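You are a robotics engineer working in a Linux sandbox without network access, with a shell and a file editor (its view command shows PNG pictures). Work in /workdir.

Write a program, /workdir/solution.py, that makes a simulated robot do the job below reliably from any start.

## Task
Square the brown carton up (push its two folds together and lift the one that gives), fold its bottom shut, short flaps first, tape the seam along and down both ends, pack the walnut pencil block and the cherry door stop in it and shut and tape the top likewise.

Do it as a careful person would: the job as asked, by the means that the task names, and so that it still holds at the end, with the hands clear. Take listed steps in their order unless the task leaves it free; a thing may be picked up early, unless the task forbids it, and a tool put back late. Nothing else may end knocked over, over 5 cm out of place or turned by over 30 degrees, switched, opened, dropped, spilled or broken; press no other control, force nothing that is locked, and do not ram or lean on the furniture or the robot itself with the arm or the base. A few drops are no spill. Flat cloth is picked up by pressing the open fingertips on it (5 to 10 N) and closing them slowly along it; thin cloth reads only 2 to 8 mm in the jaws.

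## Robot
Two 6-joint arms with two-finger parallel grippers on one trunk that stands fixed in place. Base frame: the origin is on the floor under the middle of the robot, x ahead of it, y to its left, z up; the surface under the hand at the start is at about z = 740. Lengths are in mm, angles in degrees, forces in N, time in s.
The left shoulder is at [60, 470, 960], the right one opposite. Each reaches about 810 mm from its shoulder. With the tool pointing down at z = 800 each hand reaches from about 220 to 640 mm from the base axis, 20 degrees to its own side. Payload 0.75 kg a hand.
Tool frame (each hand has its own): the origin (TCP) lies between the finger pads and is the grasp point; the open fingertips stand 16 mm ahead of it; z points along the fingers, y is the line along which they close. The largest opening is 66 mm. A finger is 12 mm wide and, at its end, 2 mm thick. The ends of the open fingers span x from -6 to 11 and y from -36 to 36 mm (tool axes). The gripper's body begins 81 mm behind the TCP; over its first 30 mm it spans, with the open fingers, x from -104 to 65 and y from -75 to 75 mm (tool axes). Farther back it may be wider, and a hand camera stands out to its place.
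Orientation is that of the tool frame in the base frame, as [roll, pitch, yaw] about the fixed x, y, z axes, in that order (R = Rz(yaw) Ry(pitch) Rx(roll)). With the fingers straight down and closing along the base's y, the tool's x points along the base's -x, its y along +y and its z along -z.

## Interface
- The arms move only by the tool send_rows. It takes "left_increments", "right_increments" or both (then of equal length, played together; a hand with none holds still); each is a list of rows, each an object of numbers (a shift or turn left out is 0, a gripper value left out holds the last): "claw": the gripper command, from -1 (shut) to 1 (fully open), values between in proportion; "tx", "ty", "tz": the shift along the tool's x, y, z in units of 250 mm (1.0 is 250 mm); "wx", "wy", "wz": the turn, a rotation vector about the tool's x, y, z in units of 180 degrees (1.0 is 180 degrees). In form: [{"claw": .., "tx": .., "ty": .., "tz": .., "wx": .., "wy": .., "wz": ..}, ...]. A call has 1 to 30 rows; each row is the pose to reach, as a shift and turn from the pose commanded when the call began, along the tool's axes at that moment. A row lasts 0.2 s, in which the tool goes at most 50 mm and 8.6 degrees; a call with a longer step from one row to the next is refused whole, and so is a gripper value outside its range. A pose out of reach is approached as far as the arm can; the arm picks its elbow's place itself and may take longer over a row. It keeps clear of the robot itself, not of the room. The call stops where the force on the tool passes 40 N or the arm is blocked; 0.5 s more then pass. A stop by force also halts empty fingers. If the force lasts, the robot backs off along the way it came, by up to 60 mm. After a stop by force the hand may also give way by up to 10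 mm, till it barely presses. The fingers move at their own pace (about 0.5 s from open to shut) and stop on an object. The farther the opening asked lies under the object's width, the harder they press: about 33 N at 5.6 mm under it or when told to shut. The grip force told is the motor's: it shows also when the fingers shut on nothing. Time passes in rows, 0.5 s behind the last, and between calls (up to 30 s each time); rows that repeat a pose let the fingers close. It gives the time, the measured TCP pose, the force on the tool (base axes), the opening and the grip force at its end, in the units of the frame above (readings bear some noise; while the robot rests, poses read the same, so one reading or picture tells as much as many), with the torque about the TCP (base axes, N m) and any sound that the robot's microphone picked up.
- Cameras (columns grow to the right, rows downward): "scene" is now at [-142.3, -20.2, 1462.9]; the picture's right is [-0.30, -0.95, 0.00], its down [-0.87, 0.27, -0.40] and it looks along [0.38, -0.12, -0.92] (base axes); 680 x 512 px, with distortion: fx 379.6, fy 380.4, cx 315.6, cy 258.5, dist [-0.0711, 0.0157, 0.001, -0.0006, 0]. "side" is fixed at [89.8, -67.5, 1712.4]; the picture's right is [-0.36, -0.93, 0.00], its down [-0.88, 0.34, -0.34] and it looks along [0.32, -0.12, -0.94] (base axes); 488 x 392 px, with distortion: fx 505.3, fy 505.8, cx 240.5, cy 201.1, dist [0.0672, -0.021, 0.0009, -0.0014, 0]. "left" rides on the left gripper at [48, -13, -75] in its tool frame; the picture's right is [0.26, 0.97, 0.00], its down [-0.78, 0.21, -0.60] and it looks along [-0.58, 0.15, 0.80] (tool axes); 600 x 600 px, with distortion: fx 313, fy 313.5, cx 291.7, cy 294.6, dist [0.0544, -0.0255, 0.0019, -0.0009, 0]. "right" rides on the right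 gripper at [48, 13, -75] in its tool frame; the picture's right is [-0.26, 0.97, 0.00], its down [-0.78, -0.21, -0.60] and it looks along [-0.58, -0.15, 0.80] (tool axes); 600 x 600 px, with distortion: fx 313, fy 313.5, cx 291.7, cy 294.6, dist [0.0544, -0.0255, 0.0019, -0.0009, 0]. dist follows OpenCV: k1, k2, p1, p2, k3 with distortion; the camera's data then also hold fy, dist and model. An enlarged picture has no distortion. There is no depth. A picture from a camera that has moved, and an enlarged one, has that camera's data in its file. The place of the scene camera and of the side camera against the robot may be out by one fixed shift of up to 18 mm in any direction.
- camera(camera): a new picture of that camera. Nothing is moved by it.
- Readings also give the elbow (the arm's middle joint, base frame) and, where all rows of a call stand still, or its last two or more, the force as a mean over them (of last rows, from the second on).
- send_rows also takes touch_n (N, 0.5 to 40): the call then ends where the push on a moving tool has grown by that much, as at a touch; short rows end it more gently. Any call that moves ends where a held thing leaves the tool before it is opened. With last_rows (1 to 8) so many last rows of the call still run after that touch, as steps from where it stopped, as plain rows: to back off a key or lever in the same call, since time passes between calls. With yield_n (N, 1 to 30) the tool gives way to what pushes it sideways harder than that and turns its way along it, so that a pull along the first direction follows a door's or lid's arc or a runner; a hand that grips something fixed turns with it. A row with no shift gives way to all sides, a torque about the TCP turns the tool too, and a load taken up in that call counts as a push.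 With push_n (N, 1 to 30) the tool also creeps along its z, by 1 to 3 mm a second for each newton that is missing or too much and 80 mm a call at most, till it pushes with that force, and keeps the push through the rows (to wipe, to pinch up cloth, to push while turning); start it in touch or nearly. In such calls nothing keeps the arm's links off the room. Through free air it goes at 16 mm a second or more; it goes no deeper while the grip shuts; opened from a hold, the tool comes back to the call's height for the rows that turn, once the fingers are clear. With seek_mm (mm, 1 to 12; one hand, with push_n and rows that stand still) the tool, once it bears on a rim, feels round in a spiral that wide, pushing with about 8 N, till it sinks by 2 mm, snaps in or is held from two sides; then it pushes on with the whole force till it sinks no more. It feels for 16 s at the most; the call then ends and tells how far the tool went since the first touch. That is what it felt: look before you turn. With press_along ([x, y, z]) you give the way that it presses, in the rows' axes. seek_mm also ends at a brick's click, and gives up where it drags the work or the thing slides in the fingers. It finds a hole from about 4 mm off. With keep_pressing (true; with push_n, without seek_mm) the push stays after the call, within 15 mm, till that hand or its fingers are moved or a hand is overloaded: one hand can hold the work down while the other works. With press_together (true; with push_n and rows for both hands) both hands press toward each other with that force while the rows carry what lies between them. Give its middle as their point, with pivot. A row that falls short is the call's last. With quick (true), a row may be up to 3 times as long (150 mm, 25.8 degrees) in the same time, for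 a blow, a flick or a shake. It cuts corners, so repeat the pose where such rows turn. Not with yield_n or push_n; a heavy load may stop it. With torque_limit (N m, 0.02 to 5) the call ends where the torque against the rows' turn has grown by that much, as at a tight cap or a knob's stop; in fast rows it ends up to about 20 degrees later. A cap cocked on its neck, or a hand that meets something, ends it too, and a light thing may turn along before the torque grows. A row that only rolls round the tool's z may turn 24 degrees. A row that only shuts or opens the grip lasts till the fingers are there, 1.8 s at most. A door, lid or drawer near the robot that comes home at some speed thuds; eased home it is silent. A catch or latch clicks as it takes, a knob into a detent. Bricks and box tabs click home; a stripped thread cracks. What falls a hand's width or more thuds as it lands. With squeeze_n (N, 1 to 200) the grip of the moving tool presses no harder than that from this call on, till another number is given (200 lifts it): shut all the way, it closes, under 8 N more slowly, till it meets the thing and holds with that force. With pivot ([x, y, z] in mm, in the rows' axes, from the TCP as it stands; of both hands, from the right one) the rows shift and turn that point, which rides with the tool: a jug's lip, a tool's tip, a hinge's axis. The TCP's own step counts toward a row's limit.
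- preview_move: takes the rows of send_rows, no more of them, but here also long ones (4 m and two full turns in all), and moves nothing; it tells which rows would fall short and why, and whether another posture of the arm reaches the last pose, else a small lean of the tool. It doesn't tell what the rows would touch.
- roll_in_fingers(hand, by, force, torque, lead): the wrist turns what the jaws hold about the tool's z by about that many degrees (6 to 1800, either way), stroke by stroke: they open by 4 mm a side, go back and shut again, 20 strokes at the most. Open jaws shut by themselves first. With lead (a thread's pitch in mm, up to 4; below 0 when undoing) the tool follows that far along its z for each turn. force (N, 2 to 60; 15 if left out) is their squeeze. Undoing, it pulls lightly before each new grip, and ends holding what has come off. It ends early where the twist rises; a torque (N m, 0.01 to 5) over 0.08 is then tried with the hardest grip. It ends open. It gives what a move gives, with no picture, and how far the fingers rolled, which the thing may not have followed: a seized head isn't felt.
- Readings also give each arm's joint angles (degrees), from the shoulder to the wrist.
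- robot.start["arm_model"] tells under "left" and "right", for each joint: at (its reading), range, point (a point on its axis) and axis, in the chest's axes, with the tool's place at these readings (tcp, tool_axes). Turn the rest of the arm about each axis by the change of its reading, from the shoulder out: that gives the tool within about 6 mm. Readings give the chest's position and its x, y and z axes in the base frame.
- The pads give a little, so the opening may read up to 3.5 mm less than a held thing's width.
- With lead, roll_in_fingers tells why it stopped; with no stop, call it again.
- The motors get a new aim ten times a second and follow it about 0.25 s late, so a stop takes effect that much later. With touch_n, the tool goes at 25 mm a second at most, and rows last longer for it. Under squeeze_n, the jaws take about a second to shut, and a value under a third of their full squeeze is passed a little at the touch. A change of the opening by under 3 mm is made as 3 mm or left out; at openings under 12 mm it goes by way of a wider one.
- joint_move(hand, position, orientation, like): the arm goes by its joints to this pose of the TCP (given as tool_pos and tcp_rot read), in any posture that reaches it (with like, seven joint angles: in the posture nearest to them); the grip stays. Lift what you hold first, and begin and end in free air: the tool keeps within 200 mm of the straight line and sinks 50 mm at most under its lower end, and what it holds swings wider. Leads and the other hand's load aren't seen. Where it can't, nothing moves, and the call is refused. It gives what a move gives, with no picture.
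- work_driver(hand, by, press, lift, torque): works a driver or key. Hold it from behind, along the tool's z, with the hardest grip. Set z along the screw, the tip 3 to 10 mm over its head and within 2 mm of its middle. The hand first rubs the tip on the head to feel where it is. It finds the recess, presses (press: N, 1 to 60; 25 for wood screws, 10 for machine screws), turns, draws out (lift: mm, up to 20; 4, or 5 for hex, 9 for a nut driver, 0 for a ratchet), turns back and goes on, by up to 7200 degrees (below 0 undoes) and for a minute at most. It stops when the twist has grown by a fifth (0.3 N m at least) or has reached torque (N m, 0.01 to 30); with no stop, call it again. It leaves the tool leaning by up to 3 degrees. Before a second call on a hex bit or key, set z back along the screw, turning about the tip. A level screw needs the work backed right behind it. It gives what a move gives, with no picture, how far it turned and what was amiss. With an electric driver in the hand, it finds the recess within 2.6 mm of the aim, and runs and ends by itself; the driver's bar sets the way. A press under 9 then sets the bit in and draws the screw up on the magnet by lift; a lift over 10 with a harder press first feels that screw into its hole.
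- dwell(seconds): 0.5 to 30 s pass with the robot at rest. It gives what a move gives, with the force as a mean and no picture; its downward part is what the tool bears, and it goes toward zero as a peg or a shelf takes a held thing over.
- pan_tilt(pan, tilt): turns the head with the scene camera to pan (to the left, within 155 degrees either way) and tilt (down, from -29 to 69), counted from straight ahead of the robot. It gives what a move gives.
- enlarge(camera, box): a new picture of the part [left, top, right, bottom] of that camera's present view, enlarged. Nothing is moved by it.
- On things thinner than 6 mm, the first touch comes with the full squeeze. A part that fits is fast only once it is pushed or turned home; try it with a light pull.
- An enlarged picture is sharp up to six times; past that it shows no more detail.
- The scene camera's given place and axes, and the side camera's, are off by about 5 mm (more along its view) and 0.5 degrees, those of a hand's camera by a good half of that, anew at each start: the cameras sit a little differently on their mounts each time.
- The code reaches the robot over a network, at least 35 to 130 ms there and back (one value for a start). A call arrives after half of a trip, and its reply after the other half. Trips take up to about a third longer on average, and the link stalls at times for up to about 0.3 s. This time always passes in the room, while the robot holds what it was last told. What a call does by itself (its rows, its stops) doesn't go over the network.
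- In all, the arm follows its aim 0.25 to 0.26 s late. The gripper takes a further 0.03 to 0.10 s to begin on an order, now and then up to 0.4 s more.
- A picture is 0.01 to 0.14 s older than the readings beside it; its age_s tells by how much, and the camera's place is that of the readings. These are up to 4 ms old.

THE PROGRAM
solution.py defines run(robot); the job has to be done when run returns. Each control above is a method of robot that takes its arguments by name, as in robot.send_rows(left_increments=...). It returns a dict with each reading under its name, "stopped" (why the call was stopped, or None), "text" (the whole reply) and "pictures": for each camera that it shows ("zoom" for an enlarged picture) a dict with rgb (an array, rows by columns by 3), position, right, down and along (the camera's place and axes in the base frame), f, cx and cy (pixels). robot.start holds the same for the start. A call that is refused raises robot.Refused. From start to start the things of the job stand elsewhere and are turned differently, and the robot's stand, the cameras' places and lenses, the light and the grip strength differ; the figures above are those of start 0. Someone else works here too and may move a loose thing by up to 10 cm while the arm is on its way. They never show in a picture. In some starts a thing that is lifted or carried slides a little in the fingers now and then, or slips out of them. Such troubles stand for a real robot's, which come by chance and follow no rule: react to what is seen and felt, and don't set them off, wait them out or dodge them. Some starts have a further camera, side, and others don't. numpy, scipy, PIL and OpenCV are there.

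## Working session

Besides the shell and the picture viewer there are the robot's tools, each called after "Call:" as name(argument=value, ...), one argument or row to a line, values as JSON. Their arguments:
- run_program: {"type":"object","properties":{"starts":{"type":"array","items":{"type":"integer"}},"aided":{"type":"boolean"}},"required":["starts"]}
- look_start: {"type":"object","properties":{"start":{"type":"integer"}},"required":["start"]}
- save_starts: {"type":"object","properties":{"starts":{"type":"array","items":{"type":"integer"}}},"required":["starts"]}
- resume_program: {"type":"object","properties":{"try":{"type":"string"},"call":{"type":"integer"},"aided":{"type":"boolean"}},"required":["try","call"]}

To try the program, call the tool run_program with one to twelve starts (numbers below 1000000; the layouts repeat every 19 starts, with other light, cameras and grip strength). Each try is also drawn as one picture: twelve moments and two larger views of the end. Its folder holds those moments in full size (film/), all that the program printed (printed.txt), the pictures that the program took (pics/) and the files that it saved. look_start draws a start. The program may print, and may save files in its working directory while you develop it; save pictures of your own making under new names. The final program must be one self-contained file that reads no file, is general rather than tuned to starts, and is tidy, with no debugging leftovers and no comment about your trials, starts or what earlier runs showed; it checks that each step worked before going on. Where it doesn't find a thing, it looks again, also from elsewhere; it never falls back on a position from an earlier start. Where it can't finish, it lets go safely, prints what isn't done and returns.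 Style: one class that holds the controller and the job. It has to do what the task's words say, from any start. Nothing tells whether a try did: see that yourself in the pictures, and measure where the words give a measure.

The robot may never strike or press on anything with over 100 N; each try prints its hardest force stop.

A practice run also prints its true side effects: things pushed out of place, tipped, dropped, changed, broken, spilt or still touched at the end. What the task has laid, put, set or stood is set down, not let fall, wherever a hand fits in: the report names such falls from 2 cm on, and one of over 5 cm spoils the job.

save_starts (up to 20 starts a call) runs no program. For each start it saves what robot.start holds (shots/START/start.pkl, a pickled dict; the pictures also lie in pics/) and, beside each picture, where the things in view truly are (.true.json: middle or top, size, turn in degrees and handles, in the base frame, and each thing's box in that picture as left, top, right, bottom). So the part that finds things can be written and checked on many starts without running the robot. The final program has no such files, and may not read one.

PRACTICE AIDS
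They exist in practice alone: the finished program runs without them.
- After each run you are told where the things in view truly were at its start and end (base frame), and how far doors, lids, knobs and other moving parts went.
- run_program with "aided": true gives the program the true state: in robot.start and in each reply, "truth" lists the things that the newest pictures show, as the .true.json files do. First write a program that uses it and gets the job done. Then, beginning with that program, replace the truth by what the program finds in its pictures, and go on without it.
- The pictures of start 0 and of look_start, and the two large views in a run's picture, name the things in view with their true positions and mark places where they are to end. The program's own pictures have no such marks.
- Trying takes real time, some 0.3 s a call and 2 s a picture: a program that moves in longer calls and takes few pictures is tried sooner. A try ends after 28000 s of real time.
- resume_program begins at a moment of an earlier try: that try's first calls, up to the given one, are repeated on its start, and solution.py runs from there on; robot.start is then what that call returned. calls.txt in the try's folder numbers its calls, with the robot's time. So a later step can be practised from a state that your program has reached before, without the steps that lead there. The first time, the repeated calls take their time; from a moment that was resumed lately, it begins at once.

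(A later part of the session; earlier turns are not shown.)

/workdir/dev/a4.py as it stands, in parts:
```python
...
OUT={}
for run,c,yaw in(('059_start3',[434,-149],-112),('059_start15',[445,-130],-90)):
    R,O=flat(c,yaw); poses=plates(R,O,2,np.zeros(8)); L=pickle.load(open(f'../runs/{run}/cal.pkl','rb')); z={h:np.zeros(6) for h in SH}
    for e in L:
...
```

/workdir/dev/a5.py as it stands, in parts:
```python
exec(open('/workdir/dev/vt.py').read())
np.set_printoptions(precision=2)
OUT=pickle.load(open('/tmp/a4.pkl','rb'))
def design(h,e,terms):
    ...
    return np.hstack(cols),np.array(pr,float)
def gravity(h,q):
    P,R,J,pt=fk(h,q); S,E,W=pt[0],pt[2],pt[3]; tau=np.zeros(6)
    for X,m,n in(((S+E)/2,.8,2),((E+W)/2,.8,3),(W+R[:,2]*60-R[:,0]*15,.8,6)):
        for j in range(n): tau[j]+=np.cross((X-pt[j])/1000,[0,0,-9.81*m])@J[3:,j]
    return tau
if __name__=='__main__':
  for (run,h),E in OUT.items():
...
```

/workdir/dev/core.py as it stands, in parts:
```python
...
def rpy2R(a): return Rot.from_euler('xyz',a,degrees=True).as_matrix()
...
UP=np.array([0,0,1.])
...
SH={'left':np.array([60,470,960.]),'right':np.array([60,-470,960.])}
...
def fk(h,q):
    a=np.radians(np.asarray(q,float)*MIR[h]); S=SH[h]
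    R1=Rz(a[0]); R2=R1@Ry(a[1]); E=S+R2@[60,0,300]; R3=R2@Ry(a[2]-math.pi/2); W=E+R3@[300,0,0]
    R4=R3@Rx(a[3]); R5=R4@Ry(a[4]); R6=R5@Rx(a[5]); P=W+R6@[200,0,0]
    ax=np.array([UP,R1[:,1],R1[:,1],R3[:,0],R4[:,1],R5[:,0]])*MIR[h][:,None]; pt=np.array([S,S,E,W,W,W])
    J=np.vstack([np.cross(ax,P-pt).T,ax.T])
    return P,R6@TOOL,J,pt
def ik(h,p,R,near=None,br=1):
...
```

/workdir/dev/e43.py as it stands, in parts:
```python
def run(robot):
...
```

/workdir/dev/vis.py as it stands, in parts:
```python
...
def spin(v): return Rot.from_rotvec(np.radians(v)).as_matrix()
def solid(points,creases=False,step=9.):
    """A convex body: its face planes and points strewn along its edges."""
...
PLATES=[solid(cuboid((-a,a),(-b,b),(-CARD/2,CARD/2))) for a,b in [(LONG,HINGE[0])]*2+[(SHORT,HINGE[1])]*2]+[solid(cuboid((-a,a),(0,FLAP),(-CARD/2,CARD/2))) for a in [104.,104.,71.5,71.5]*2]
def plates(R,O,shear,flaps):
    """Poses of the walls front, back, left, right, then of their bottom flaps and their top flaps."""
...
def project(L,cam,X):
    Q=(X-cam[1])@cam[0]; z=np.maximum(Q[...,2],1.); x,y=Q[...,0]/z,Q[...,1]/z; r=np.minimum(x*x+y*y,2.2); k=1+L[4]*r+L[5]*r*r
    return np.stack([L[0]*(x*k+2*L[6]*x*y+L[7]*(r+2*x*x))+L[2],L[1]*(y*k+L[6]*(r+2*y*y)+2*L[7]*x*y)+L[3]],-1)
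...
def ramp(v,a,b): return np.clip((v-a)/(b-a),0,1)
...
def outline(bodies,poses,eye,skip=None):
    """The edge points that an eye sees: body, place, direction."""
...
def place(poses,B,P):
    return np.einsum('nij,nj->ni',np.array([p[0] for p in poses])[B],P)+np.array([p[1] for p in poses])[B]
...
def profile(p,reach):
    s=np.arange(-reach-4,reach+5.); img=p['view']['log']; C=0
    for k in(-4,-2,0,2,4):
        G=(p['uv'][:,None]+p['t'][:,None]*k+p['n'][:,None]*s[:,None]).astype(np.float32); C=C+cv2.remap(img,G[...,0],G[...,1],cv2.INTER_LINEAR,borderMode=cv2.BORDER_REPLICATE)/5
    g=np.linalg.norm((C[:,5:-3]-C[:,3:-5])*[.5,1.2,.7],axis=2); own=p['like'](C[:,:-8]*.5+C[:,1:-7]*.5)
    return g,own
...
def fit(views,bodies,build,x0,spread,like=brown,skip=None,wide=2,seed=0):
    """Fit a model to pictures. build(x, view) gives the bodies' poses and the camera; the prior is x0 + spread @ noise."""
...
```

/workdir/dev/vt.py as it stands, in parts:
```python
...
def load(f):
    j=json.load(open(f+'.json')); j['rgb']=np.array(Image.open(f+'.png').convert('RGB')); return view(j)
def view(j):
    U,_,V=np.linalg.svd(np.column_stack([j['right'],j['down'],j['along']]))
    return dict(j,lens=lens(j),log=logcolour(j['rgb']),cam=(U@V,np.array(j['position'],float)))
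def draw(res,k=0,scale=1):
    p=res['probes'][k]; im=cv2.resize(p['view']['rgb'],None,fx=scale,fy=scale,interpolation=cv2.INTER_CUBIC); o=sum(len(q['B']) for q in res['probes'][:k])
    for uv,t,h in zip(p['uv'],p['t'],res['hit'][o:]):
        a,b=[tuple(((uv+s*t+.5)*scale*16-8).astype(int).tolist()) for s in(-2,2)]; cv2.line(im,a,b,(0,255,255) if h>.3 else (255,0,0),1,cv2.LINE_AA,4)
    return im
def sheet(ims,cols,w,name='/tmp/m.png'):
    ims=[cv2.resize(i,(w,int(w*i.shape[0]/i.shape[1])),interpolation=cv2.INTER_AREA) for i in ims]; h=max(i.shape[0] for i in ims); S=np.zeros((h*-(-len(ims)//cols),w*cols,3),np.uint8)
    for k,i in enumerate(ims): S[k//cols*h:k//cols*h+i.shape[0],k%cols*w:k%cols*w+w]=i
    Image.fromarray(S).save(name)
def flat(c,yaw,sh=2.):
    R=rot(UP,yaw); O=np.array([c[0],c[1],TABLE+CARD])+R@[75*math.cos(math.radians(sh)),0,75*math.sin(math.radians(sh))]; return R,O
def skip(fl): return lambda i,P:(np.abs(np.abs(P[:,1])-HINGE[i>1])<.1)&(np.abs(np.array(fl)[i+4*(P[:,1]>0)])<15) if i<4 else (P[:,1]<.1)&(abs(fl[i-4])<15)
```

```bash
cd /workdir/dev; cat > a6.py <<'E'
exec(open('/workdir/dev/vt.py').read())
np.set_printoptions(precision=2)
src=open('a5.py').read(); exec(src[src.index('def gravity'):src.index('if __name__')])
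OUT=pickle.load(open('/tmp/a4.pkl','rb'))
def camof(h,v,c):
    P,R,_,_=fk(h,v['q']+c[:6]+np.r_[0,c[15:19]*v['tau'][1:5],0]); return R@spin(c[12:15])@v['Rc'],P+c[6:9]+R@(v['pc']+c[9:12])
PR=np.array([1,1,1,3,3,3,6,6,6,3,3,3,.4,.4,.4,.1,.1,1,1])
RES={}
for run,c,yaw in(('059_start3',[434,-149],-112),('059_start15',[445,-130],-90)):
  for h in SH:
    V=[]
    for e in OUT[run,h]:
        v=load(f'../runs/{run}/'+e['pic']); p,R=e['pose']; v['q']=ik(h,p,R,e['q']); v['Rc']=R.T@v['cam'][0]; v['pc']=R.T@(v['cam'][1]-p); v['tau']=gravity(h,v['q']); V.append(v)
    if run[-1]=='3': print(np.mean([v['pc'] for v in V],0),np.std([v['pc'] for v in V],0)); np.set_printoptions(precision=4); print(np.mean([v['Rc'] for v in V],0)); np.set_printoptions(precision=2)
    def build(x,v):
        R,O=flat(c,yaw,2+x[19]); return plates(R,O,2+x[19],np.zeros(8)),camof(h,v,x)
    sk=lambda x,i,P:skip(np.zeros(8))(i,P); t=time.time()
    r=fit(V[::4],PLATES,build,np.zeros(20),np.diag(np.r_[PR,.2]),skip=sk,wide=3)
    r2=fit(V,PLATES,build,r['x'],np.diag(np.r_[PR,.2]),skip=sk,wide=0); print(run,h,round(r['share'],2),round(r2['share'],2),round(time.time()-t),'\n',r['x'],'\n',r2['x'])
    def tip(x,v): P,R,_,_=fk(h,v['q']+x[:6]+np.r_[0,x[15:19]*v['tau'][1:5],0]); return P+x[6:9]+R@x[9:12]
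    D=np.array([tip(r['x'],v)-tip(r2['x'],v) for v in V]); print(' subset-all',np.abs(D).mean(0),np.abs(D).max(0),'err size',np.array([tip(r2['x'],v)-fk(h,v['q'])[0] for v in V]).std(0))
    poses=build(r2['x'],V[0])[0]
    for p in r2['probes']:
        B,P,T=outline(PLATES,poses,build(r2['x'],p['view'])[1][1],lambda i,P:sk(0,i,P)); uv=project(p['view']['lens'],build(r2['x'],p['view'])[1],place(poses,B,P)); g,own=profile(p,10); S=g*own; off=S.argmax(1)-10
        for i in range(len(off)):
            k=np.linalg.norm(uv-p['uv'][i],axis=1).argmin()
            if S[i].max()>.04 and p['scale'][i]>1.2: RES.setdefault((int(B[k]),'x%+d'%np.sign(P[k,0]) if abs(T[k,1])>.9 else 'end','%+d'%np.sign(P[k,2])),[]).append(off[i]/p['scale'][i])
for k in sorted(RES):
    if len(RES[k])>60: print(k,len(RES[k]),np.percentile(RES[k],[25,50,75]))
E
python3 a6.py; python3 - <<'E'
exec(open('/workdir/dev/vt.py').read())
ims=[np.array(Image.open('/workdir/runs/%s.png'%f))[140:400,60:560] for f in('059_start3/right07','059_start15/right07','059_start3/left08','059_start3/rshut')]
sheet([np.clip((i/255.)**.6*255,0,255).astype(np.uint8) for i in ims],2,900)
E
```

```text
[ 48.32 -12.56 -74.27] [0.5  0.49 0.22]
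[[ 0.2555 -0.7757 -0.577 ]
 [ 0.9668  0.2052  0.1523]
 [ 0.0003 -0.5968  0.8024]]
059_start3 left 0.78 0.77 3 
 [-1.41 -0.68  0.06  5.37 -0.45  1.22  1.82  5.76 -3.01  1.1   2.2  -2.33 -0.17 -0.22 -0.06  0.02  0.04 -0.34  0.06  0.11] 
 [-1.36 -0.76  0.36  5.35 -0.4   1.26  2.89  4.82 -3.51  1.93  2.59 -3.32 -0.14 -0.29 -0.08  0.02 -0.01 -0.2  -0.23  0.17]
 subset-all [0.49 0.38 0.33] [1.47 0.96 0.68] err size [4.93 2.76 3.49]
[ 48.34  12.66 -73.86] [0.54 0.3  0.22]
[[-0.2565 -0.7756 -0.5768]
 [ 0.9666 -0.2057 -0.1532]
 [ 0.0002 -0.5968  0.8024]]
059_start3 right 0.82 0.79 2 
 [-0.15 -0.04 -0.04 -0.   -1.34  2.86 -3.74  4.46  1.84 -0.02 -0.23 -0.57  0.08 -0.31  0.06  0.05  0.03  0.72  0.36 -0.09] 
 [-0.23 -0.18 -0.05  0.03 -1.35  2.81 -4.01  4.81  0.2  -0.07 -0.31 -1.68  0.03 -0.24  0.03  0.05  0.06  0.51  0.06 -0.18]
 subset-all [0.37 0.47 0.24] [0.69 0.75 0.72] err size [1.49 2.43 1.21]Traceback (most recent call last):
  File "/workdir/dev/a6.py", line 19, in <module>
    r2=fit(V,PLATES,build,r['x'],np.diag(np.r_[PR,.2]),skip=sk,wide=0); print(run,h,round(r['share'],2),round(r2['share'],2),round(time.time()-t),'\n',r['x'],'\n',r2['x'])
  File "<string>", line 102, in fit
  File "<string>", line 56, in probe
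  File "<string>", line 102, in <lambda>
  File "/workdir/dev/a6.py", line 16, in build
    R,O=flat(c,yaw,2+x[19]); return plates(R,O,2+x[19],np.zeros(8)),camof(h,v,x)
                                                                    ~~~~~^^^^^^^
  File "/workdir/dev/a6.py", line 6, in camof
    P,R,_,_=fk(h,v['q']+c[:6]+np.r_[0,c[15:19]*v['tau'][1:5],0]); return R@spin(c[12:15])@v['Rc'],P+c[6:9]+R@(v['pc']+c[9:12])
                 ~~~~~~^~~~~~
TypeError: unsupported operand type(s) for +: 'NoneType' and 'float'
```

View /tmp/m.png

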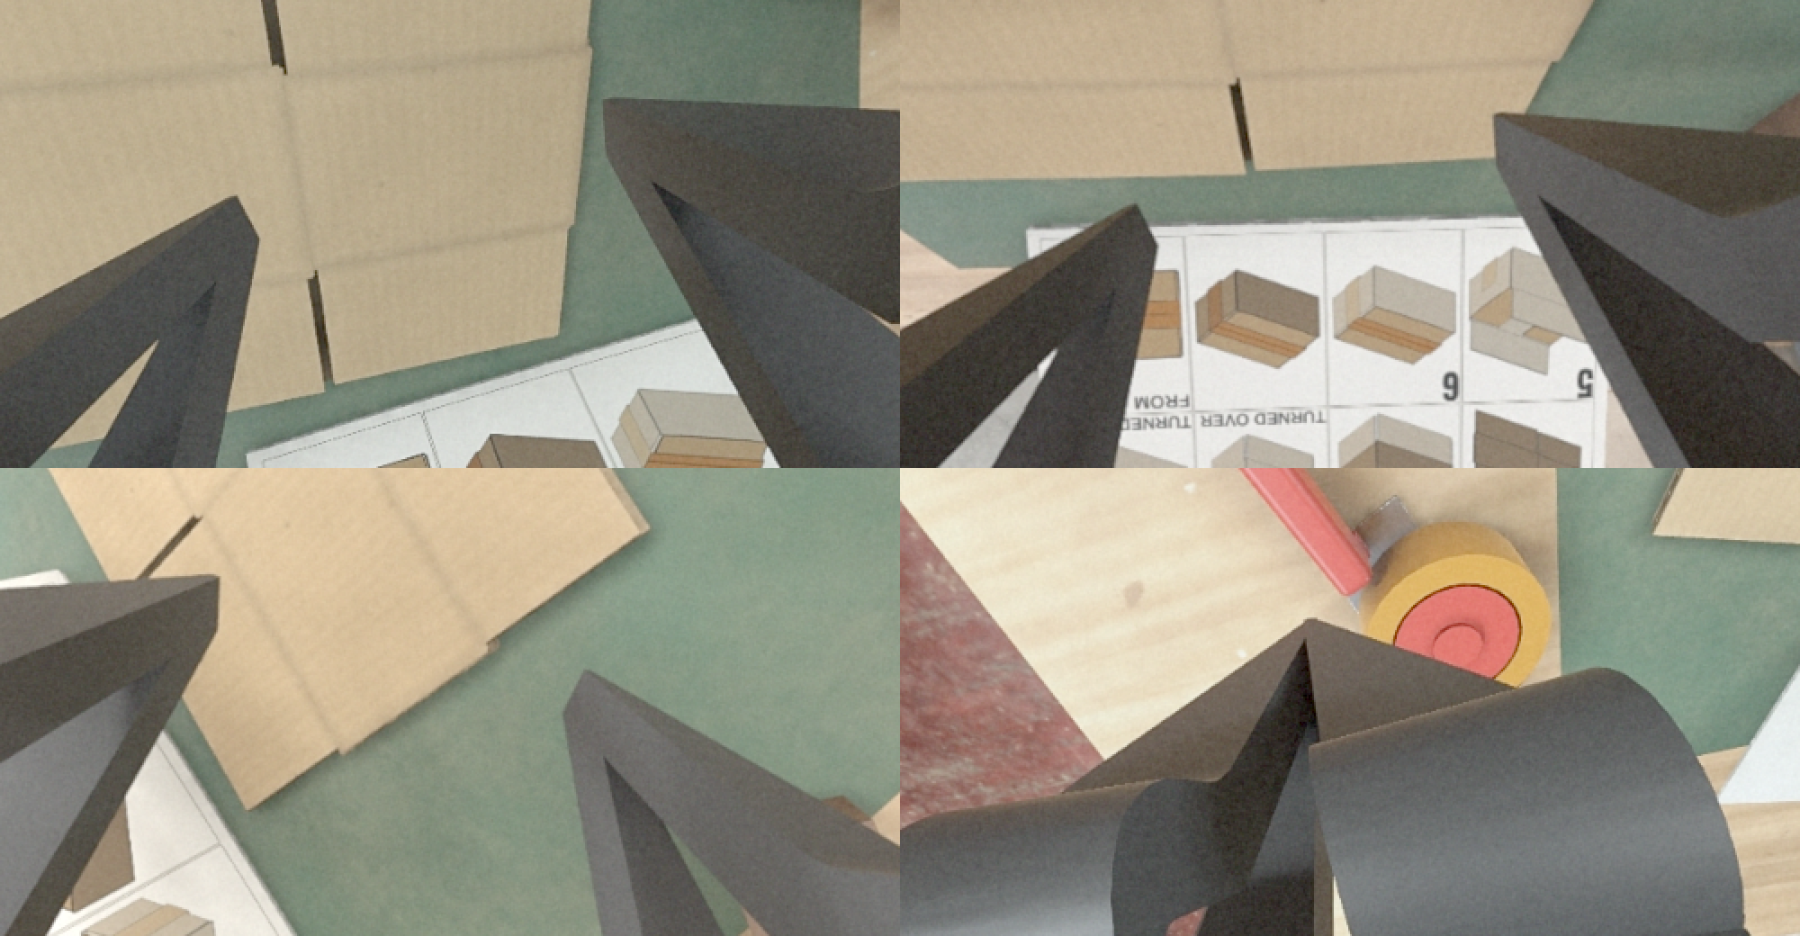

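```bash
cd /workdir/dev; sed -i "s/v\['tau'\]=gravity(h,v\['q'\]); V.append(v)/v['q']=e['q'] if v['q'] is None else v['q']; v['tau']=gravity(h,v['q']); V.append(v)/" a6.py; python3 a6.py | tail -42; cat > a7.py <<'E'
exec(open('/workdir/dev/vt.py').read())
np.set_printoptions(precision=2)
def dark(c): return ramp(c[...,0],4.9,4.5)*ramp(np.abs(c[...,1])+np.abs(c[...,2]),.6,.4)
V=[]
for n in range(19):
    r=pickle.load(open(f'/workdir/shots/{n}/start.pkl','rb'))
    for h in SH:
        v=view(r['pictures'][h]); p,R=np.array(r[h+'_tool_pos']),rpy2R(r[h+'_tcp_rot']); v['Rc']=R.T@v['cam'][0]; v['pc']=R.T@(v['cam'][1]-p); v['w']=r[h+'_gripper_width']; v['h']=h; V.append(v)
print(np.mean([np.abs(v['pc']) for v in V],0),np.std([np.abs(v['pc']) for v in V],0),np.std([v['f'] for v in V]))
def run(x0,x1,a,b,c,t=1.,show=False):
    L=30; T=lambda d:L*math.tan(math.radians(d)); Z=UP*1000
    F=[solid([[x,s*y,16] for x in(x0,x1) for y in(0,t)]+[[x,s*y,16-L] for x in(x0-T(a),x1+T(b)) for y in(0,t+T(c))],step=1.5) for s in(1,-1)]; out=[]; ims=[]
    for v in V:
        build=lambda x,v:([(np.eye(3),Z+[0,s*v['w']/2,0]) for s in(1,-1)],(spin(x[3:])@v['Rc'],Z+v['pc']+x[:3]))
        r=fit([v],F,build,np.zeros(6),np.diag([4,4,4,.3,.3,.3]),like=dark,skip=lambda x,i,P:P[:,2]<16.1-L,wide=1); out.append(np.r_[r['x'][:3],r['share'],np.sqrt(np.diag(r['cov'])[:3])])
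        if show and len(ims)<4: ims.append(draw(r,0,2)[280:800,120:1120])
    out=np.array(out); print(x0,x1,a,b,c,t,'mean',np.median(out,0),'sd',out.std(0)[:4])
    if show: sheet(ims,2,900)
run(-6,6,22,8,23,show=True)
for k in((-6,6,18,8,23),(-6,6,26,8,23),(-6,6,22,4,23),(-6,6,22,12,23),(-6,6,22,8,19),(-6,6,22,8,27),(-6,4,22,8,23),(-6,6,22,8,23,2)): run(*k)
E
python3 a7.py
```

```text
 subset-all [0.49 0.38 0.33] [1.47 0.96 0.68] err size [4.93 2.76 3.49]
[ 48.34  12.66 -73.86] [0.54 0.3  0.22]
[[-0.2565 -0.7756 -0.5768]
 [ 0.9666 -0.2057 -0.1532]
 [ 0.0002 -0.5968  0.8024]]
059_start3 right 0.82 0.79 3 
 [-0.15 -0.04 -0.04 -0.   -1.34  2.86 -3.74  4.46  1.84 -0.02 -0.23 -0.57  0.08 -0.31  0.06  0.05  0.03  0.72  0.36 -0.09] 
 [-0.23 -0.18 -0.05  0.03 -1.35  2.81 -4.01  4.81  0.2  -0.07 -0.31 -1.68  0.03 -0.24  0.03  0.05  0.06  0.51  0.06 -0.18]
 subset-all [0.37 0.47 0.24] [0.69 0.75 0.72] err size [1.49 2.43 1.21]
059_start15 left 0.81 0.8 3 
 [-0.23  0.23 -0.15  1.51  2.62  0.55  9.58  3.03 -1.14  0.85  0.13  1.   -0.07 -0.28 -0.01 -0.01 -0.04 -0.33 -0.73  0.01] 
 [-0.27  0.15 -0.1   1.47  2.52  0.54  8.41  3.09 -1.43  0.56 -0.29  1.56 -0.11 -0.24 -0.02 -0.01 -0.04 -0.23 -0.49 -0.11]
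 subset-all [0.85 0.19 0.23] [1.25 0.55 0.52] err size [1.47 2.61 2.31]
059_start15 right 0.8 0.79 3 
 [ 0.69  0.6  -0.18 -2.51  0.32  2.41  1.16  3.73  1.43  1.63  0.5  -3.55  0.13 -0.14  0.04 -0.   -0.01  0.43  0.12 -0.03] 
 [ 0.66  0.59 -0.35 -2.54  0.28  2.51  0.67  4.14  2.08  1.1   1.31 -3.52  0.27 -0.05  0.03 -0.    0.05  0.54  0.2  -0.07]
 subset-all [0.66 0.7  0.6 ] [1.4  1.25 1.01] err size [2.83 2.93 2.5 ]
(0, 'x+1', '+1') 252 [-0.8   0.74  1.46]
(2, 'x-1', '+1') 105 [0.   0.   0.64]
(2, 'x-1', '-1') 240 [0.   1.53 2.81]
(4, 'end', '+1') 396 [-1.33  0.    0.  ]
(4, 'end', '-1') 364 [-0.65  0.    0.  ]
(4, 'x-1', '+1') 242 [-4.76 -3.92 -2.96]
(4, 'x-1', '-1') 110 [-2.08 -0.82 -0.7 ]
(5, 'end', '+1') 379 [0.   0.   0.63]
(5, 'end', '-1') 164 [-1.6  -0.69  0.73]
(5, 'x+1', '+1') 132 [-0.83 -0.65  0.  ]
(5, 'x+1', '-1') 292 [-2.98 -0.71  0.7 ]
(5, 'x-1', '+1') 77 [-3.75 -1.65 -1.48]
(6, 'end', '+1') 379 [0.63 2.31 3.3 ]
(6, 'end', '-1') 322 [-1.43  4.68  5.36]
(6, 'x+1', '+1') 135 [0.   0.   0.79]
(6, 'x+1', '-1') 250 [-0.76  0.    0.  ]
(6, 'x-1', '+1') 296 [0.   0.61 4.17]
(6, 'x-1', '-1') 143 [0.   0.62 3.14]
(8, 'x+1', '+1') 88 [-5.67 -4.66 -4.18]
(9, 'end', '+1') 280 [0. 0. 0.]
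(9, 'x-1', '+1') 112 [-1.41 -0.78 -0.6 ]
(10, 'end', '+1') 224 [-0.79 -0.62  0.  ]
(10, 'x+1', '+1') 75 [0.   0.   0.57]
(10, 'x+1', '-1') 112 [-0.17  0.    3.93]
(10, 'x-1', '-1') 91 [-0.79 -0.58  0.  ]
[48.22 12.81 73.88] [0.31 0.24 0.28] 0.0
-6 6 22 8 23 1.0 mean [-3.91  0.55  0.5   0.78  0.57  0.65  1.14] sd [1.51 1.92 1.67 0.09]
-6 6 18 8 23 1.0 mean [-5.14  0.23  1.67  0.81  0.54  0.62  1.11] sd [1.83 1.53 2.16 0.07]
-6 6 26 8 23 1.0 mean [-3.95  0.17  0.2   0.77  0.58  0.66  1.16] sd [1.56 2.16 1.46 0.09]
-6 6 22 4 23 1.0 mean [-3.92  0.53  1.07  0.69  0.57  0.65  1.18] sd [1.27 1.84 2.31 0.09]
-6 6 22 12 23 1.0 mean [-3.56  0.32  0.95  0.82  0.59  0.67  1.16] sd [1.84 1.84 1.45 0.09]
-6 6 22 8 19 1.0 mean [-4.08  0.54  0.5   0.74  0.58  0.64  1.18] sd [1.56 2.01 1.74 0.09]
-6 6 22 8 27 1.0 mean [-4.02  0.19  0.8   0.81  0.57  0.65  1.14] sd [1.69 1.79 1.56 0.09]
-6 4 22 8 23 1.0 mean [-5.62  0.36 -0.14  0.83  0.56  0.64  1.1 ] sd [1.55 1.8  1.78 0.1 ]
-6 6 22 8 23 2 mean [-3.76  0.72  0.9   0.77  0.57  0.65  1.16] sd [1.52 1.88 1.66 0.09]
```

View /tmp/m.png

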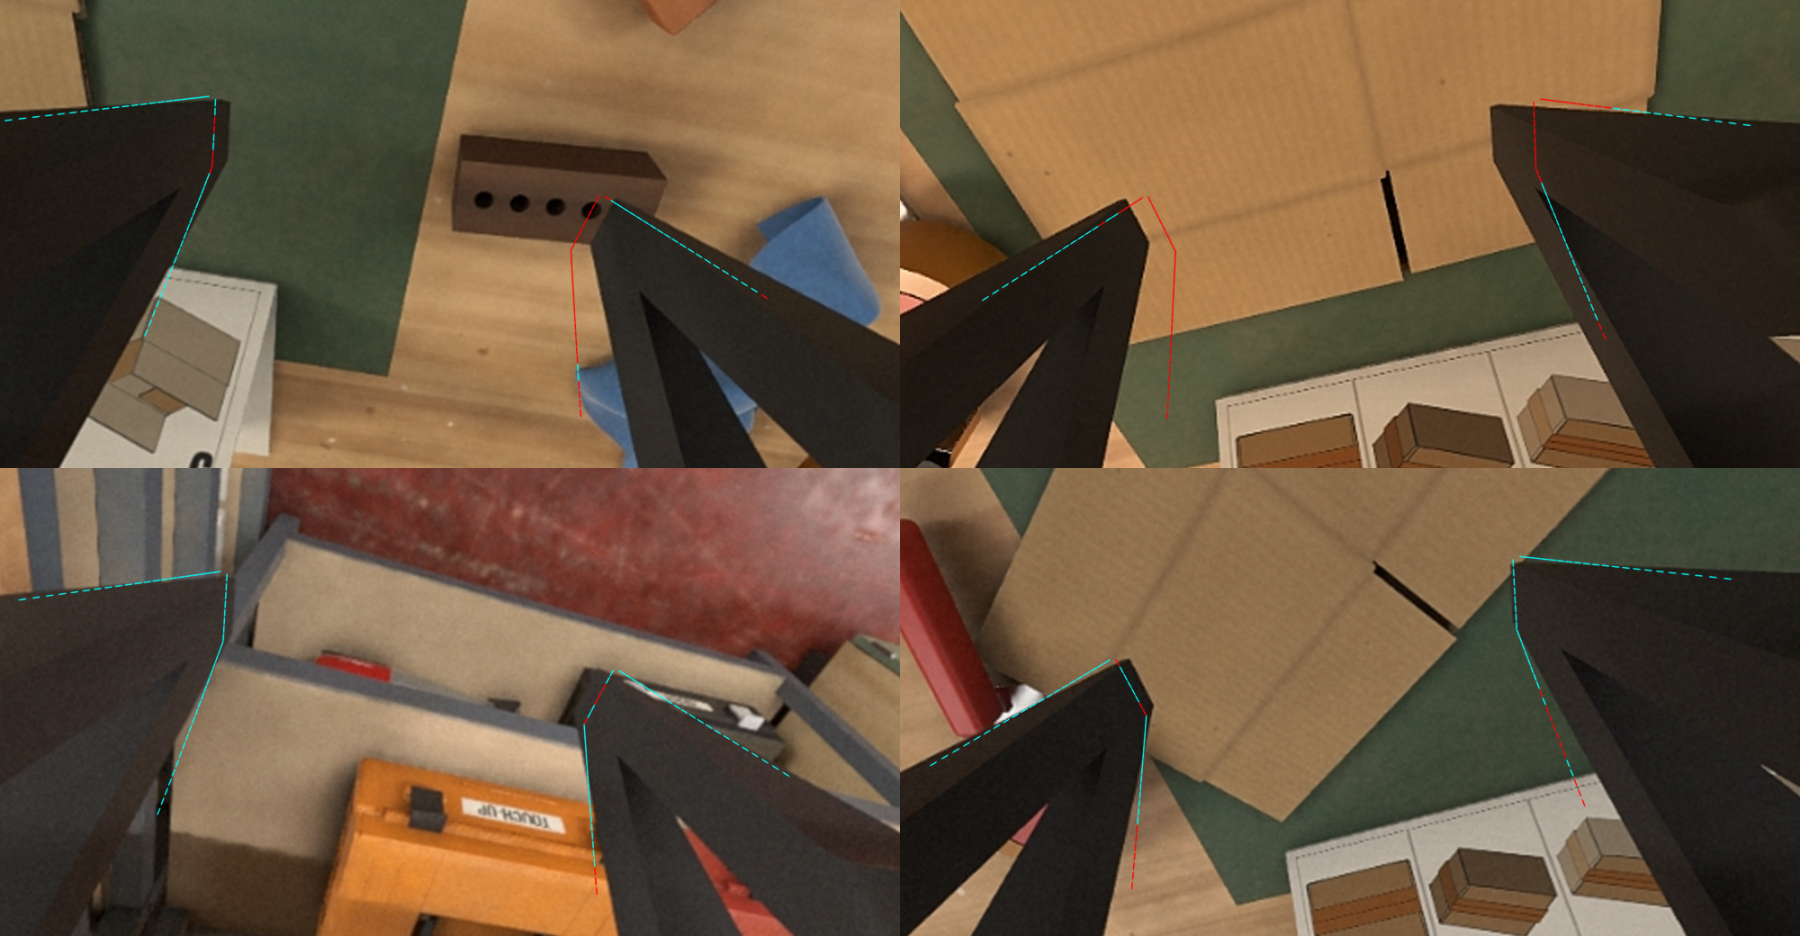

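```bash
cd /workdir; ls; ls dev; wc -l dev/*.py | tail -80
```

```text
dev
pics
runs
shots
solution.py
start0
a1.py
a2.py
a3.py
a4.py
a5.py
a6.py
a7.py
core.py
dry.py
e1.py
e10.py
e11.py
e12.py
e13.py
e14.py
e15.py
e16.py
e17.py
e18.py
e19.py
e2.py
e20.py
e21.py
e22.py
e23.py
e24.py
e25.py
e26.py
e27.py
e28.py
e29.py
e3.py
e30.py
e31.py
e32.py
e33.py
e34.py
e35.py
e36.py
e37.py
e38.py
e39.py
e4.py
e40.py
e41.py
e42.py
e43.py
e5.py
e6.py
e7.py
e8.py
e9.py
f1.py
f2.py
fitk.py
lay.py
m.sh
mk.sh
mont.py
rect.py
t1.py
toolview.py
vis.py
vt.py
    19 dev/a1.py
     9 dev/a2.py
     7 dev/a3.py
    13 dev/a4.py
    27 dev/a5.py
    29 dev/a6.py
    20 dev/a7.py
   519 dev/core.py
    42 dev/dry.py
    22 dev/e1.py
    17 dev/e10.py
    54 dev/e11.py
    16 dev/e12.py
    17 dev/e13.py
    29 dev/e14.py
     7 dev/e15.py
     6 dev/e16.py
     4 dev/e17.py
    12 dev/e18.py
     6 dev/e19.py
    22 dev/e2.py
    15 dev/e20.py
     6 dev/e21.py
    26 dev/e22.py
    10 dev/e23.py
    24 dev/e24.py
     9 dev/e25.py
    11 dev/e26.py
    13 dev/e27.py
    11 dev/e28.py
    16 dev/e29.py
    11 dev/e3.py
     8 dev/e30.py
    15 dev/e31.py
    15 dev/e32.py
    14 dev/e33.py
    19 dev/e34.py
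    11 dev/e35.py
    18 dev/e36.py
    12 dev/e37.py
    22 dev/e38.py
    10 dev/e39.py
    11 dev/e4.py
    10 dev/e40.py
    25 dev/e41.py
    32 dev/e42.py
    36 dev/e43.py
     9 dev/e5.py
    26 dev/e6.py
    44 dev/e7.py
    25 dev/e8.py
    30 dev/e9.py
    14 dev/f1.py
    10 dev/f2.py
    10 dev/fitk.py
    14 dev/lay.py
    13 dev/mont.py
    23 dev/rect.py
     4 dev/t1.py
    21 dev/toolview.py
   107 dev/vis.py
    19 dev/vt.py
  1676 total
```

```bash
cd /workdir/dev; cat vis.py; cat vt.py
```

```text
from scipy.spatial import ConvexHull
from scipy.ndimage import gaussian_filter1d, maximum_filter1d
TABLE=740.
def spin(v): return Rot.from_rotvec(np.radians(v)).as_matrix()
def solid(points,creases=False,step=9.):
    """A convex body: its face planes and points strewn along its edges."""
    V=np.array(points,float); hull=ConvexHull(V)
    planes=np.unique(hull.equations.round(5)+0.,axis=0); on=np.abs(V@planes[:,:3].T+planes[:,3])<.02
    P,T,F=[],[],[]
    for i in range(len(V)):
        for j in range(i):
            f=np.flatnonzero(on[i]&on[j]); L=np.linalg.norm(V[j]-V[i])
            if len(f)==2 and L>4.5:
                n=max(1,int(L/step))
                for t in (np.arange(n)+.5)/n: P.append(V[i]+(V[j]-V[i])*t); T.append((V[j]-V[i])/L); F.append(f)
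    F=np.array(F); sharp=np.einsum('ij,ij->i',planes[F[:,0],:3],planes[F[:,1],:3])<.8
    return dict(planes=planes,P=np.array(P),T=np.array(T),F=F,crease=sharp&creases,mid=V.mean(0))
def cuboid(*spans): return np.array(np.meshgrid(*spans)).reshape(3,-1).T
LONG,SHORT,CARD,FLAP=105.,75.,3.4,75.5
HINGE=(50.8,47.2)
PLATES=[solid(cuboid((-a,a),(-b,b),(-CARD/2,CARD/2))) for a,b in [(LONG,HINGE[0])]*2+[(SHORT,HINGE[1])]*2]+[solid(cuboid((-a,a),(0,FLAP),(-CARD/2,CARD/2))) for a in [104.,104.,71.5,71.5]*2]
def plates(R,O,shear,flaps):
    """Poses of the walls front, back, left, right, then of their bottom flaps and their top flaps."""
    a,b,c=R.T; s,k=math.sin(math.radians(shear)),math.cos(math.radians(shear)); d=k*a+s*c; m=k*c-s*a
    walls=[(np.array([np.cross(b,n),b,n]).T,O+h+n*CARD/2) for h,n in((-SHORT*d,-c),(SHORT*d,c),(-LONG*a,m),(LONG*a,-m))]
    out=list(walls)
    for i,f in enumerate(np.radians(flaps)):
        W,mid=walls[i%4]; e=1 if i>3 else -1; s,k=math.sin(f),math.cos(f)
        out.append((W@np.array([[e,0,0],[0,e*k,e*s],[0,-s,k]]),mid+e*HINGE[i%4>1]*b))
    return out
def lens(pic): return (pic['f'],pic.get('fy',pic['f']),pic['cx'],pic['cy'],*np.array(pic.get('dist',np.zeros(5)))[:4])
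def project(L,cam,X):
    Q=(X-cam[1])@cam[0]; z=np.maximum(Q[...,2],1.); x,y=Q[...,0]/z,Q[...,1]/z; r=np.minimum(x*x+y*y,2.2); k=1+L[4]*r+L[5]*r*r
    return np.stack([L[0]*(x*k+2*L[6]*x*y+L[7]*(r+2*x*x))+L[2],L[1]*(y*k+L[6]*(r+2*y*y)+2*L[7]*x*y)+L[3]],-1)
def logcolour(rgb):
    g=np.log(cv2.GaussianBlur(rgb.astype(np.float32),(0,0),.8)+6)
    return np.dstack([g.mean(2),g[...,0]-g[...,1],g[...,1]-g[...,2]])
def ramp(v,a,b): return np.clip((v-a)/(b-a),0,1)
def brown(c): return ramp(c[...,1],.03,.09)*ramp(c[...,2],.1,.2)*ramp(c[...,0],3.3,3.7)
def outline(bodies,poses,eye,skip=None):
    """The edge points that an eye sees: body, place, direction."""
    B,P,T=[],[],[]
    for i,(s,(R,t)) in enumerate(zip(bodies,poses)):
        front=(s['planes'][:,:3]@(R.T@(eye-t))+s['planes'][:,3]>0)[s['F']]; keep=(front[:,0]!=front[:,1])|(front[:,0]&s['crease'])
        if skip: keep&=~skip(i,s['P'])
        B.append(np.full(keep.sum(),i)); P.append(s['P'][keep]); T.append(s['T'][keep])
    B,P,T=np.concatenate(B),np.vstack(P),np.vstack(T); X=place(poses,B,P); seen=X[:,2]>TABLE-30
    for i,(s,(R,t)) in enumerate(zip(bodies,poses)):
        N=s['planes'][:,:3]@R.T; a=(X-t)@N.T+s['planes'][:,3]-.2; b=(eye-X)@N.T; b[np.abs(b)<1e-9]=1e-9; u=-a/b
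        lo=np.where(b<0,u,0).max(1); hi=np.where(b>0,u,1).min(1); seen&=(B==i)|(np.maximum(lo,2/np.linalg.norm(eye-X,axis=1))>hi)
    return B[seen],P[seen],T[seen]
def place(poses,B,P):
    return np.einsum('nij,nj->ni',np.array([p[0] for p in poses])[B],P)+np.array([p[1] for p in poses])[B]
def probe(view,bodies,build,x,spread,like,skip):
    """Edge strength across each expected edge point, and how the point moves with the unknowns."""
    poses,cam=build(x); L=view['lens']; B,P,T=outline(bodies,poses,cam[1],skip and (lambda i,P:skip(x,i,P))); X=place(poses,B,P); uv=project(L,cam,X); H,W=view['log'].shape[:2]
    tang=project(L,cam,place(poses,B,P+T))-uv; size=np.linalg.norm(tang,axis=1); depth=(X-cam[1])@cam[0][:,2]
    ok=(uv[:,0]>3)&(uv[:,0]<W-4)&(uv[:,1]>3)&(uv[:,1]<H-4)&(depth>25)&(size>.25*L[0]/np.maximum(depth,1))
    B,P,uv,tang,scale=B[ok],P[ok],uv[ok],tang[ok]/size[ok,None],L[0]/depth[ok]
    if not len(B): return None
    mids=np.array([s['mid'] for s in bodies])[B]; n=tang@[[0,1],[-1,0]]
    n*=np.sign(np.einsum('ij,ij->i',uv-project(L,cam,place(poses,B,P+.05*(mids-P))),n)+1e-9)[:,None]
    J=np.zeros((len(B),spread.shape[1]))
    for k in range(spread.shape[1]):
        p2,c2=build(x+.02*spread[:,k]); J[:,k]=np.einsum('ij,ij->i',project(L,c2,place(p2,B,P))-uv,n)/.02
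    return dict(view=view,B=B,uv=uv,n=n,t=tang,J=J,scale=scale,like=like)
def profile(p,reach):
    s=np.arange(-reach-4,reach+5.); img=p['view']['log']; C=0
    for k in(-4,-2,0,2,4):
        G=(p['uv'][:,None]+p['t'][:,None]*k+p['n'][:,None]*s[:,None]).astype(np.float32); C=C+cv2.remap(img,G[...,0],G[...,1],cv2.INTER_LINEAR,borderMode=cv2.BORDER_REPLICATE)/5
    g=np.linalg.norm((C[:,5:-3]-C[:,3:-5])*[.5,1.2,.7],axis=2); own=p['like'](C[:,:-8]*.5+C[:,1:-7]*.5)
    return g,own
def search(probes,mean,cov,rng,rounds=8,count=900):
    """Narrow a cloud of guesses down to those whose edges lie on edges of the pictures."""
    J=np.vstack([p['J'] for p in probes]); reach=int(np.clip(3*np.sqrt(np.einsum('ij,jk,ik->i',J,cov,J)).max(),8,110)); S=[]
    for p in probes:
        g,own=profile(p,reach); S.append(g*g/(g*g+.03**2)*own*(g>=maximum_filter1d(g,3,axis=1)))
    S=np.vstack(S); widths=np.array([1,2,4,8,16,32.]); k=np.arange(-reach,reach+1.); levels=[]
    for w in widths:
        blur=np.minimum(gaussian_filter1d(S,w,axis=1,mode='constant')*w*2.5,maximum_filter1d(S,int(4*w+1),axis=1)); levels.append(blur)
    levels=np.array(levels,np.float32); rows=np.arange(len(J)); step=np.zeros(len(mean)); gain=min(.25,60/len(J))
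    for it in range(rounds):
        sd=np.sqrt(np.einsum('ij,jk,ik->i',J,cov,J)); table=levels[np.clip(np.round(np.log2(sd*.4+1e-6)),0,5).astype(int),rows].ravel()
        D=step+rng.standard_normal((count,len(mean)))@np.linalg.cholesky(cov).T
        idx=np.clip(np.rint(D@J.T).astype(int)+reach,0,2*reach)+rows*(2*reach+1)
        score=gain*table[idx].sum(1)-.5*((D+mean)**2).sum(1); top=D[np.argsort(-score)[:count//12]]
        cov=.75*np.cov(top.T).reshape(cov.shape)+.25*cov; step=top.mean(0)
    return step,cov
def polish(probes,mean,width):
    J=np.vstack([p['J'] for p in probes]); reach=int(3*width+2); out=[]
    for p in probes:
        g,own=profile(p,reach); a,b,c=g[:,:-2],g[:,1:-1],g[:,2:]; at=np.arange(1-reach,reach)+np.clip(.5*(a-c)/np.minimum(a-2*b+c,-1e-6),-.5,.5)
        S=b*b/(b*b+.03**2)*own[:,1:-1]*(b>=a)*(b>=c); tol=width*np.maximum(1,p['scale']/1.5)[:,None]
        S=S*np.exp(-.5*(at/tol)**2); k=S.argmax(1); r=np.arange(len(k)); out.append((at[r,k],S[r,k],np.hypot(.7,.9*p['scale']),own[:,reach]))
    off,hit,sd,own=[np.concatenate(v) for v in zip(*out)]; w=hit*(hit>.1)/sd**2/4
    info=J.T@(J*w[:,None])+np.eye(len(mean))
    return np.linalg.solve(info,J.T@(w*off)-mean),info,hit,own
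def fit(views,bodies,build,x0,spread,like=brown,skip=None,wide=2,seed=0):
    """Fit a model to pictures. build(x, view) gives the bodies' poses and the camera; the prior is x0 + spread @ noise."""
    rng=np.random.default_rng(seed); z=np.zeros(spread.shape[1]); cov=np.eye(len(z))
    for width in [0]*wide+[2.5,1.8,1.5,1.5]:
        probes=[probe(v,bodies,lambda x:build(x,v),x0+spread@z,spread,like,skip) for v in views]; probes=[p for p in probes if p]
        if not probes: return None
        if width: step,info,hit,own=polish(probes,z,width)
        else: step,cov=search(probes,z,cov,rng); cov=cov*3+np.eye(len(z))*.004
        z=z+step
    return dict(x=x0+spread@z,cov=spread@np.linalg.inv(info)@spread.T,z=z,hits=hit.sum(),share=hit.sum()/max(own.sum(),1),count=len(hit),probes=probes,hit=hit)
import sys,time; sys.path.insert(0,'/workdir/dev')
exec(open('/workdir/dev/core.py').read()); exec(open('/workdir/dev/vis.py').read())
def load(f):
    j=json.load(open(f+'.json')); j['rgb']=np.array(Image.open(f+'.png').convert('RGB')); return view(j)
def view(j):
    U,_,V=np.linalg.svd(np.column_stack([j['right'],j['down'],j['along']]))
    return dict(j,lens=lens(j),log=logcolour(j['rgb']),cam=(U@V,np.array(j['position'],float)))
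def draw(res,k=0,scale=1):
    p=res['probes'][k]; im=cv2.resize(p['view']['rgb'],None,fx=scale,fy=scale,interpolation=cv2.INTER_CUBIC); o=sum(len(q['B']) for q in res['probes'][:k])
    for uv,t,h in zip(p['uv'],p['t'],res['hit'][o:]):
        a,b=[tuple(((uv+s*t+.5)*scale*16-8).astype(int).tolist()) for s in(-2,2)]; cv2.line(im,a,b,(0,255,255) if h>.3 else (255,0,0),1,cv2.LINE_AA,4)
    return im
def sheet(ims,cols,w,name='/tmp/m.png'):
    ims=[cv2.resize(i,(w,int(w*i.shape[0]/i.shape[1])),interpolation=cv2.INTER_AREA) for i in ims]; h=max(i.shape[0] for i in ims); S=np.zeros((h*-(-len(ims)//cols),w*cols,3),np.uint8)
    for k,i in enumerate(ims): S[k//cols*h:k//cols*h+i.shape[0],k%cols*w:k%cols*w+w]=i
    Image.fromarray(S).save(name)
def flat(c,yaw,sh=2.):
    R=rot(UP,yaw); O=np.array([c[0],c[1],TABLE+CARD])+R@[75*math.cos(math.radians(sh)),0,75*math.sin(math.radians(sh))]; return R,O
def skip(fl): return lambda i,P:(np.abs(np.abs(P[:,1])-HINGE[i>1])<.1)&(np.abs(np.array(fl)[i+4*(P[:,1]>0)])<15) if i<4 else (P[:,1]<.1)&(abs(fl[i-4])<15)
```

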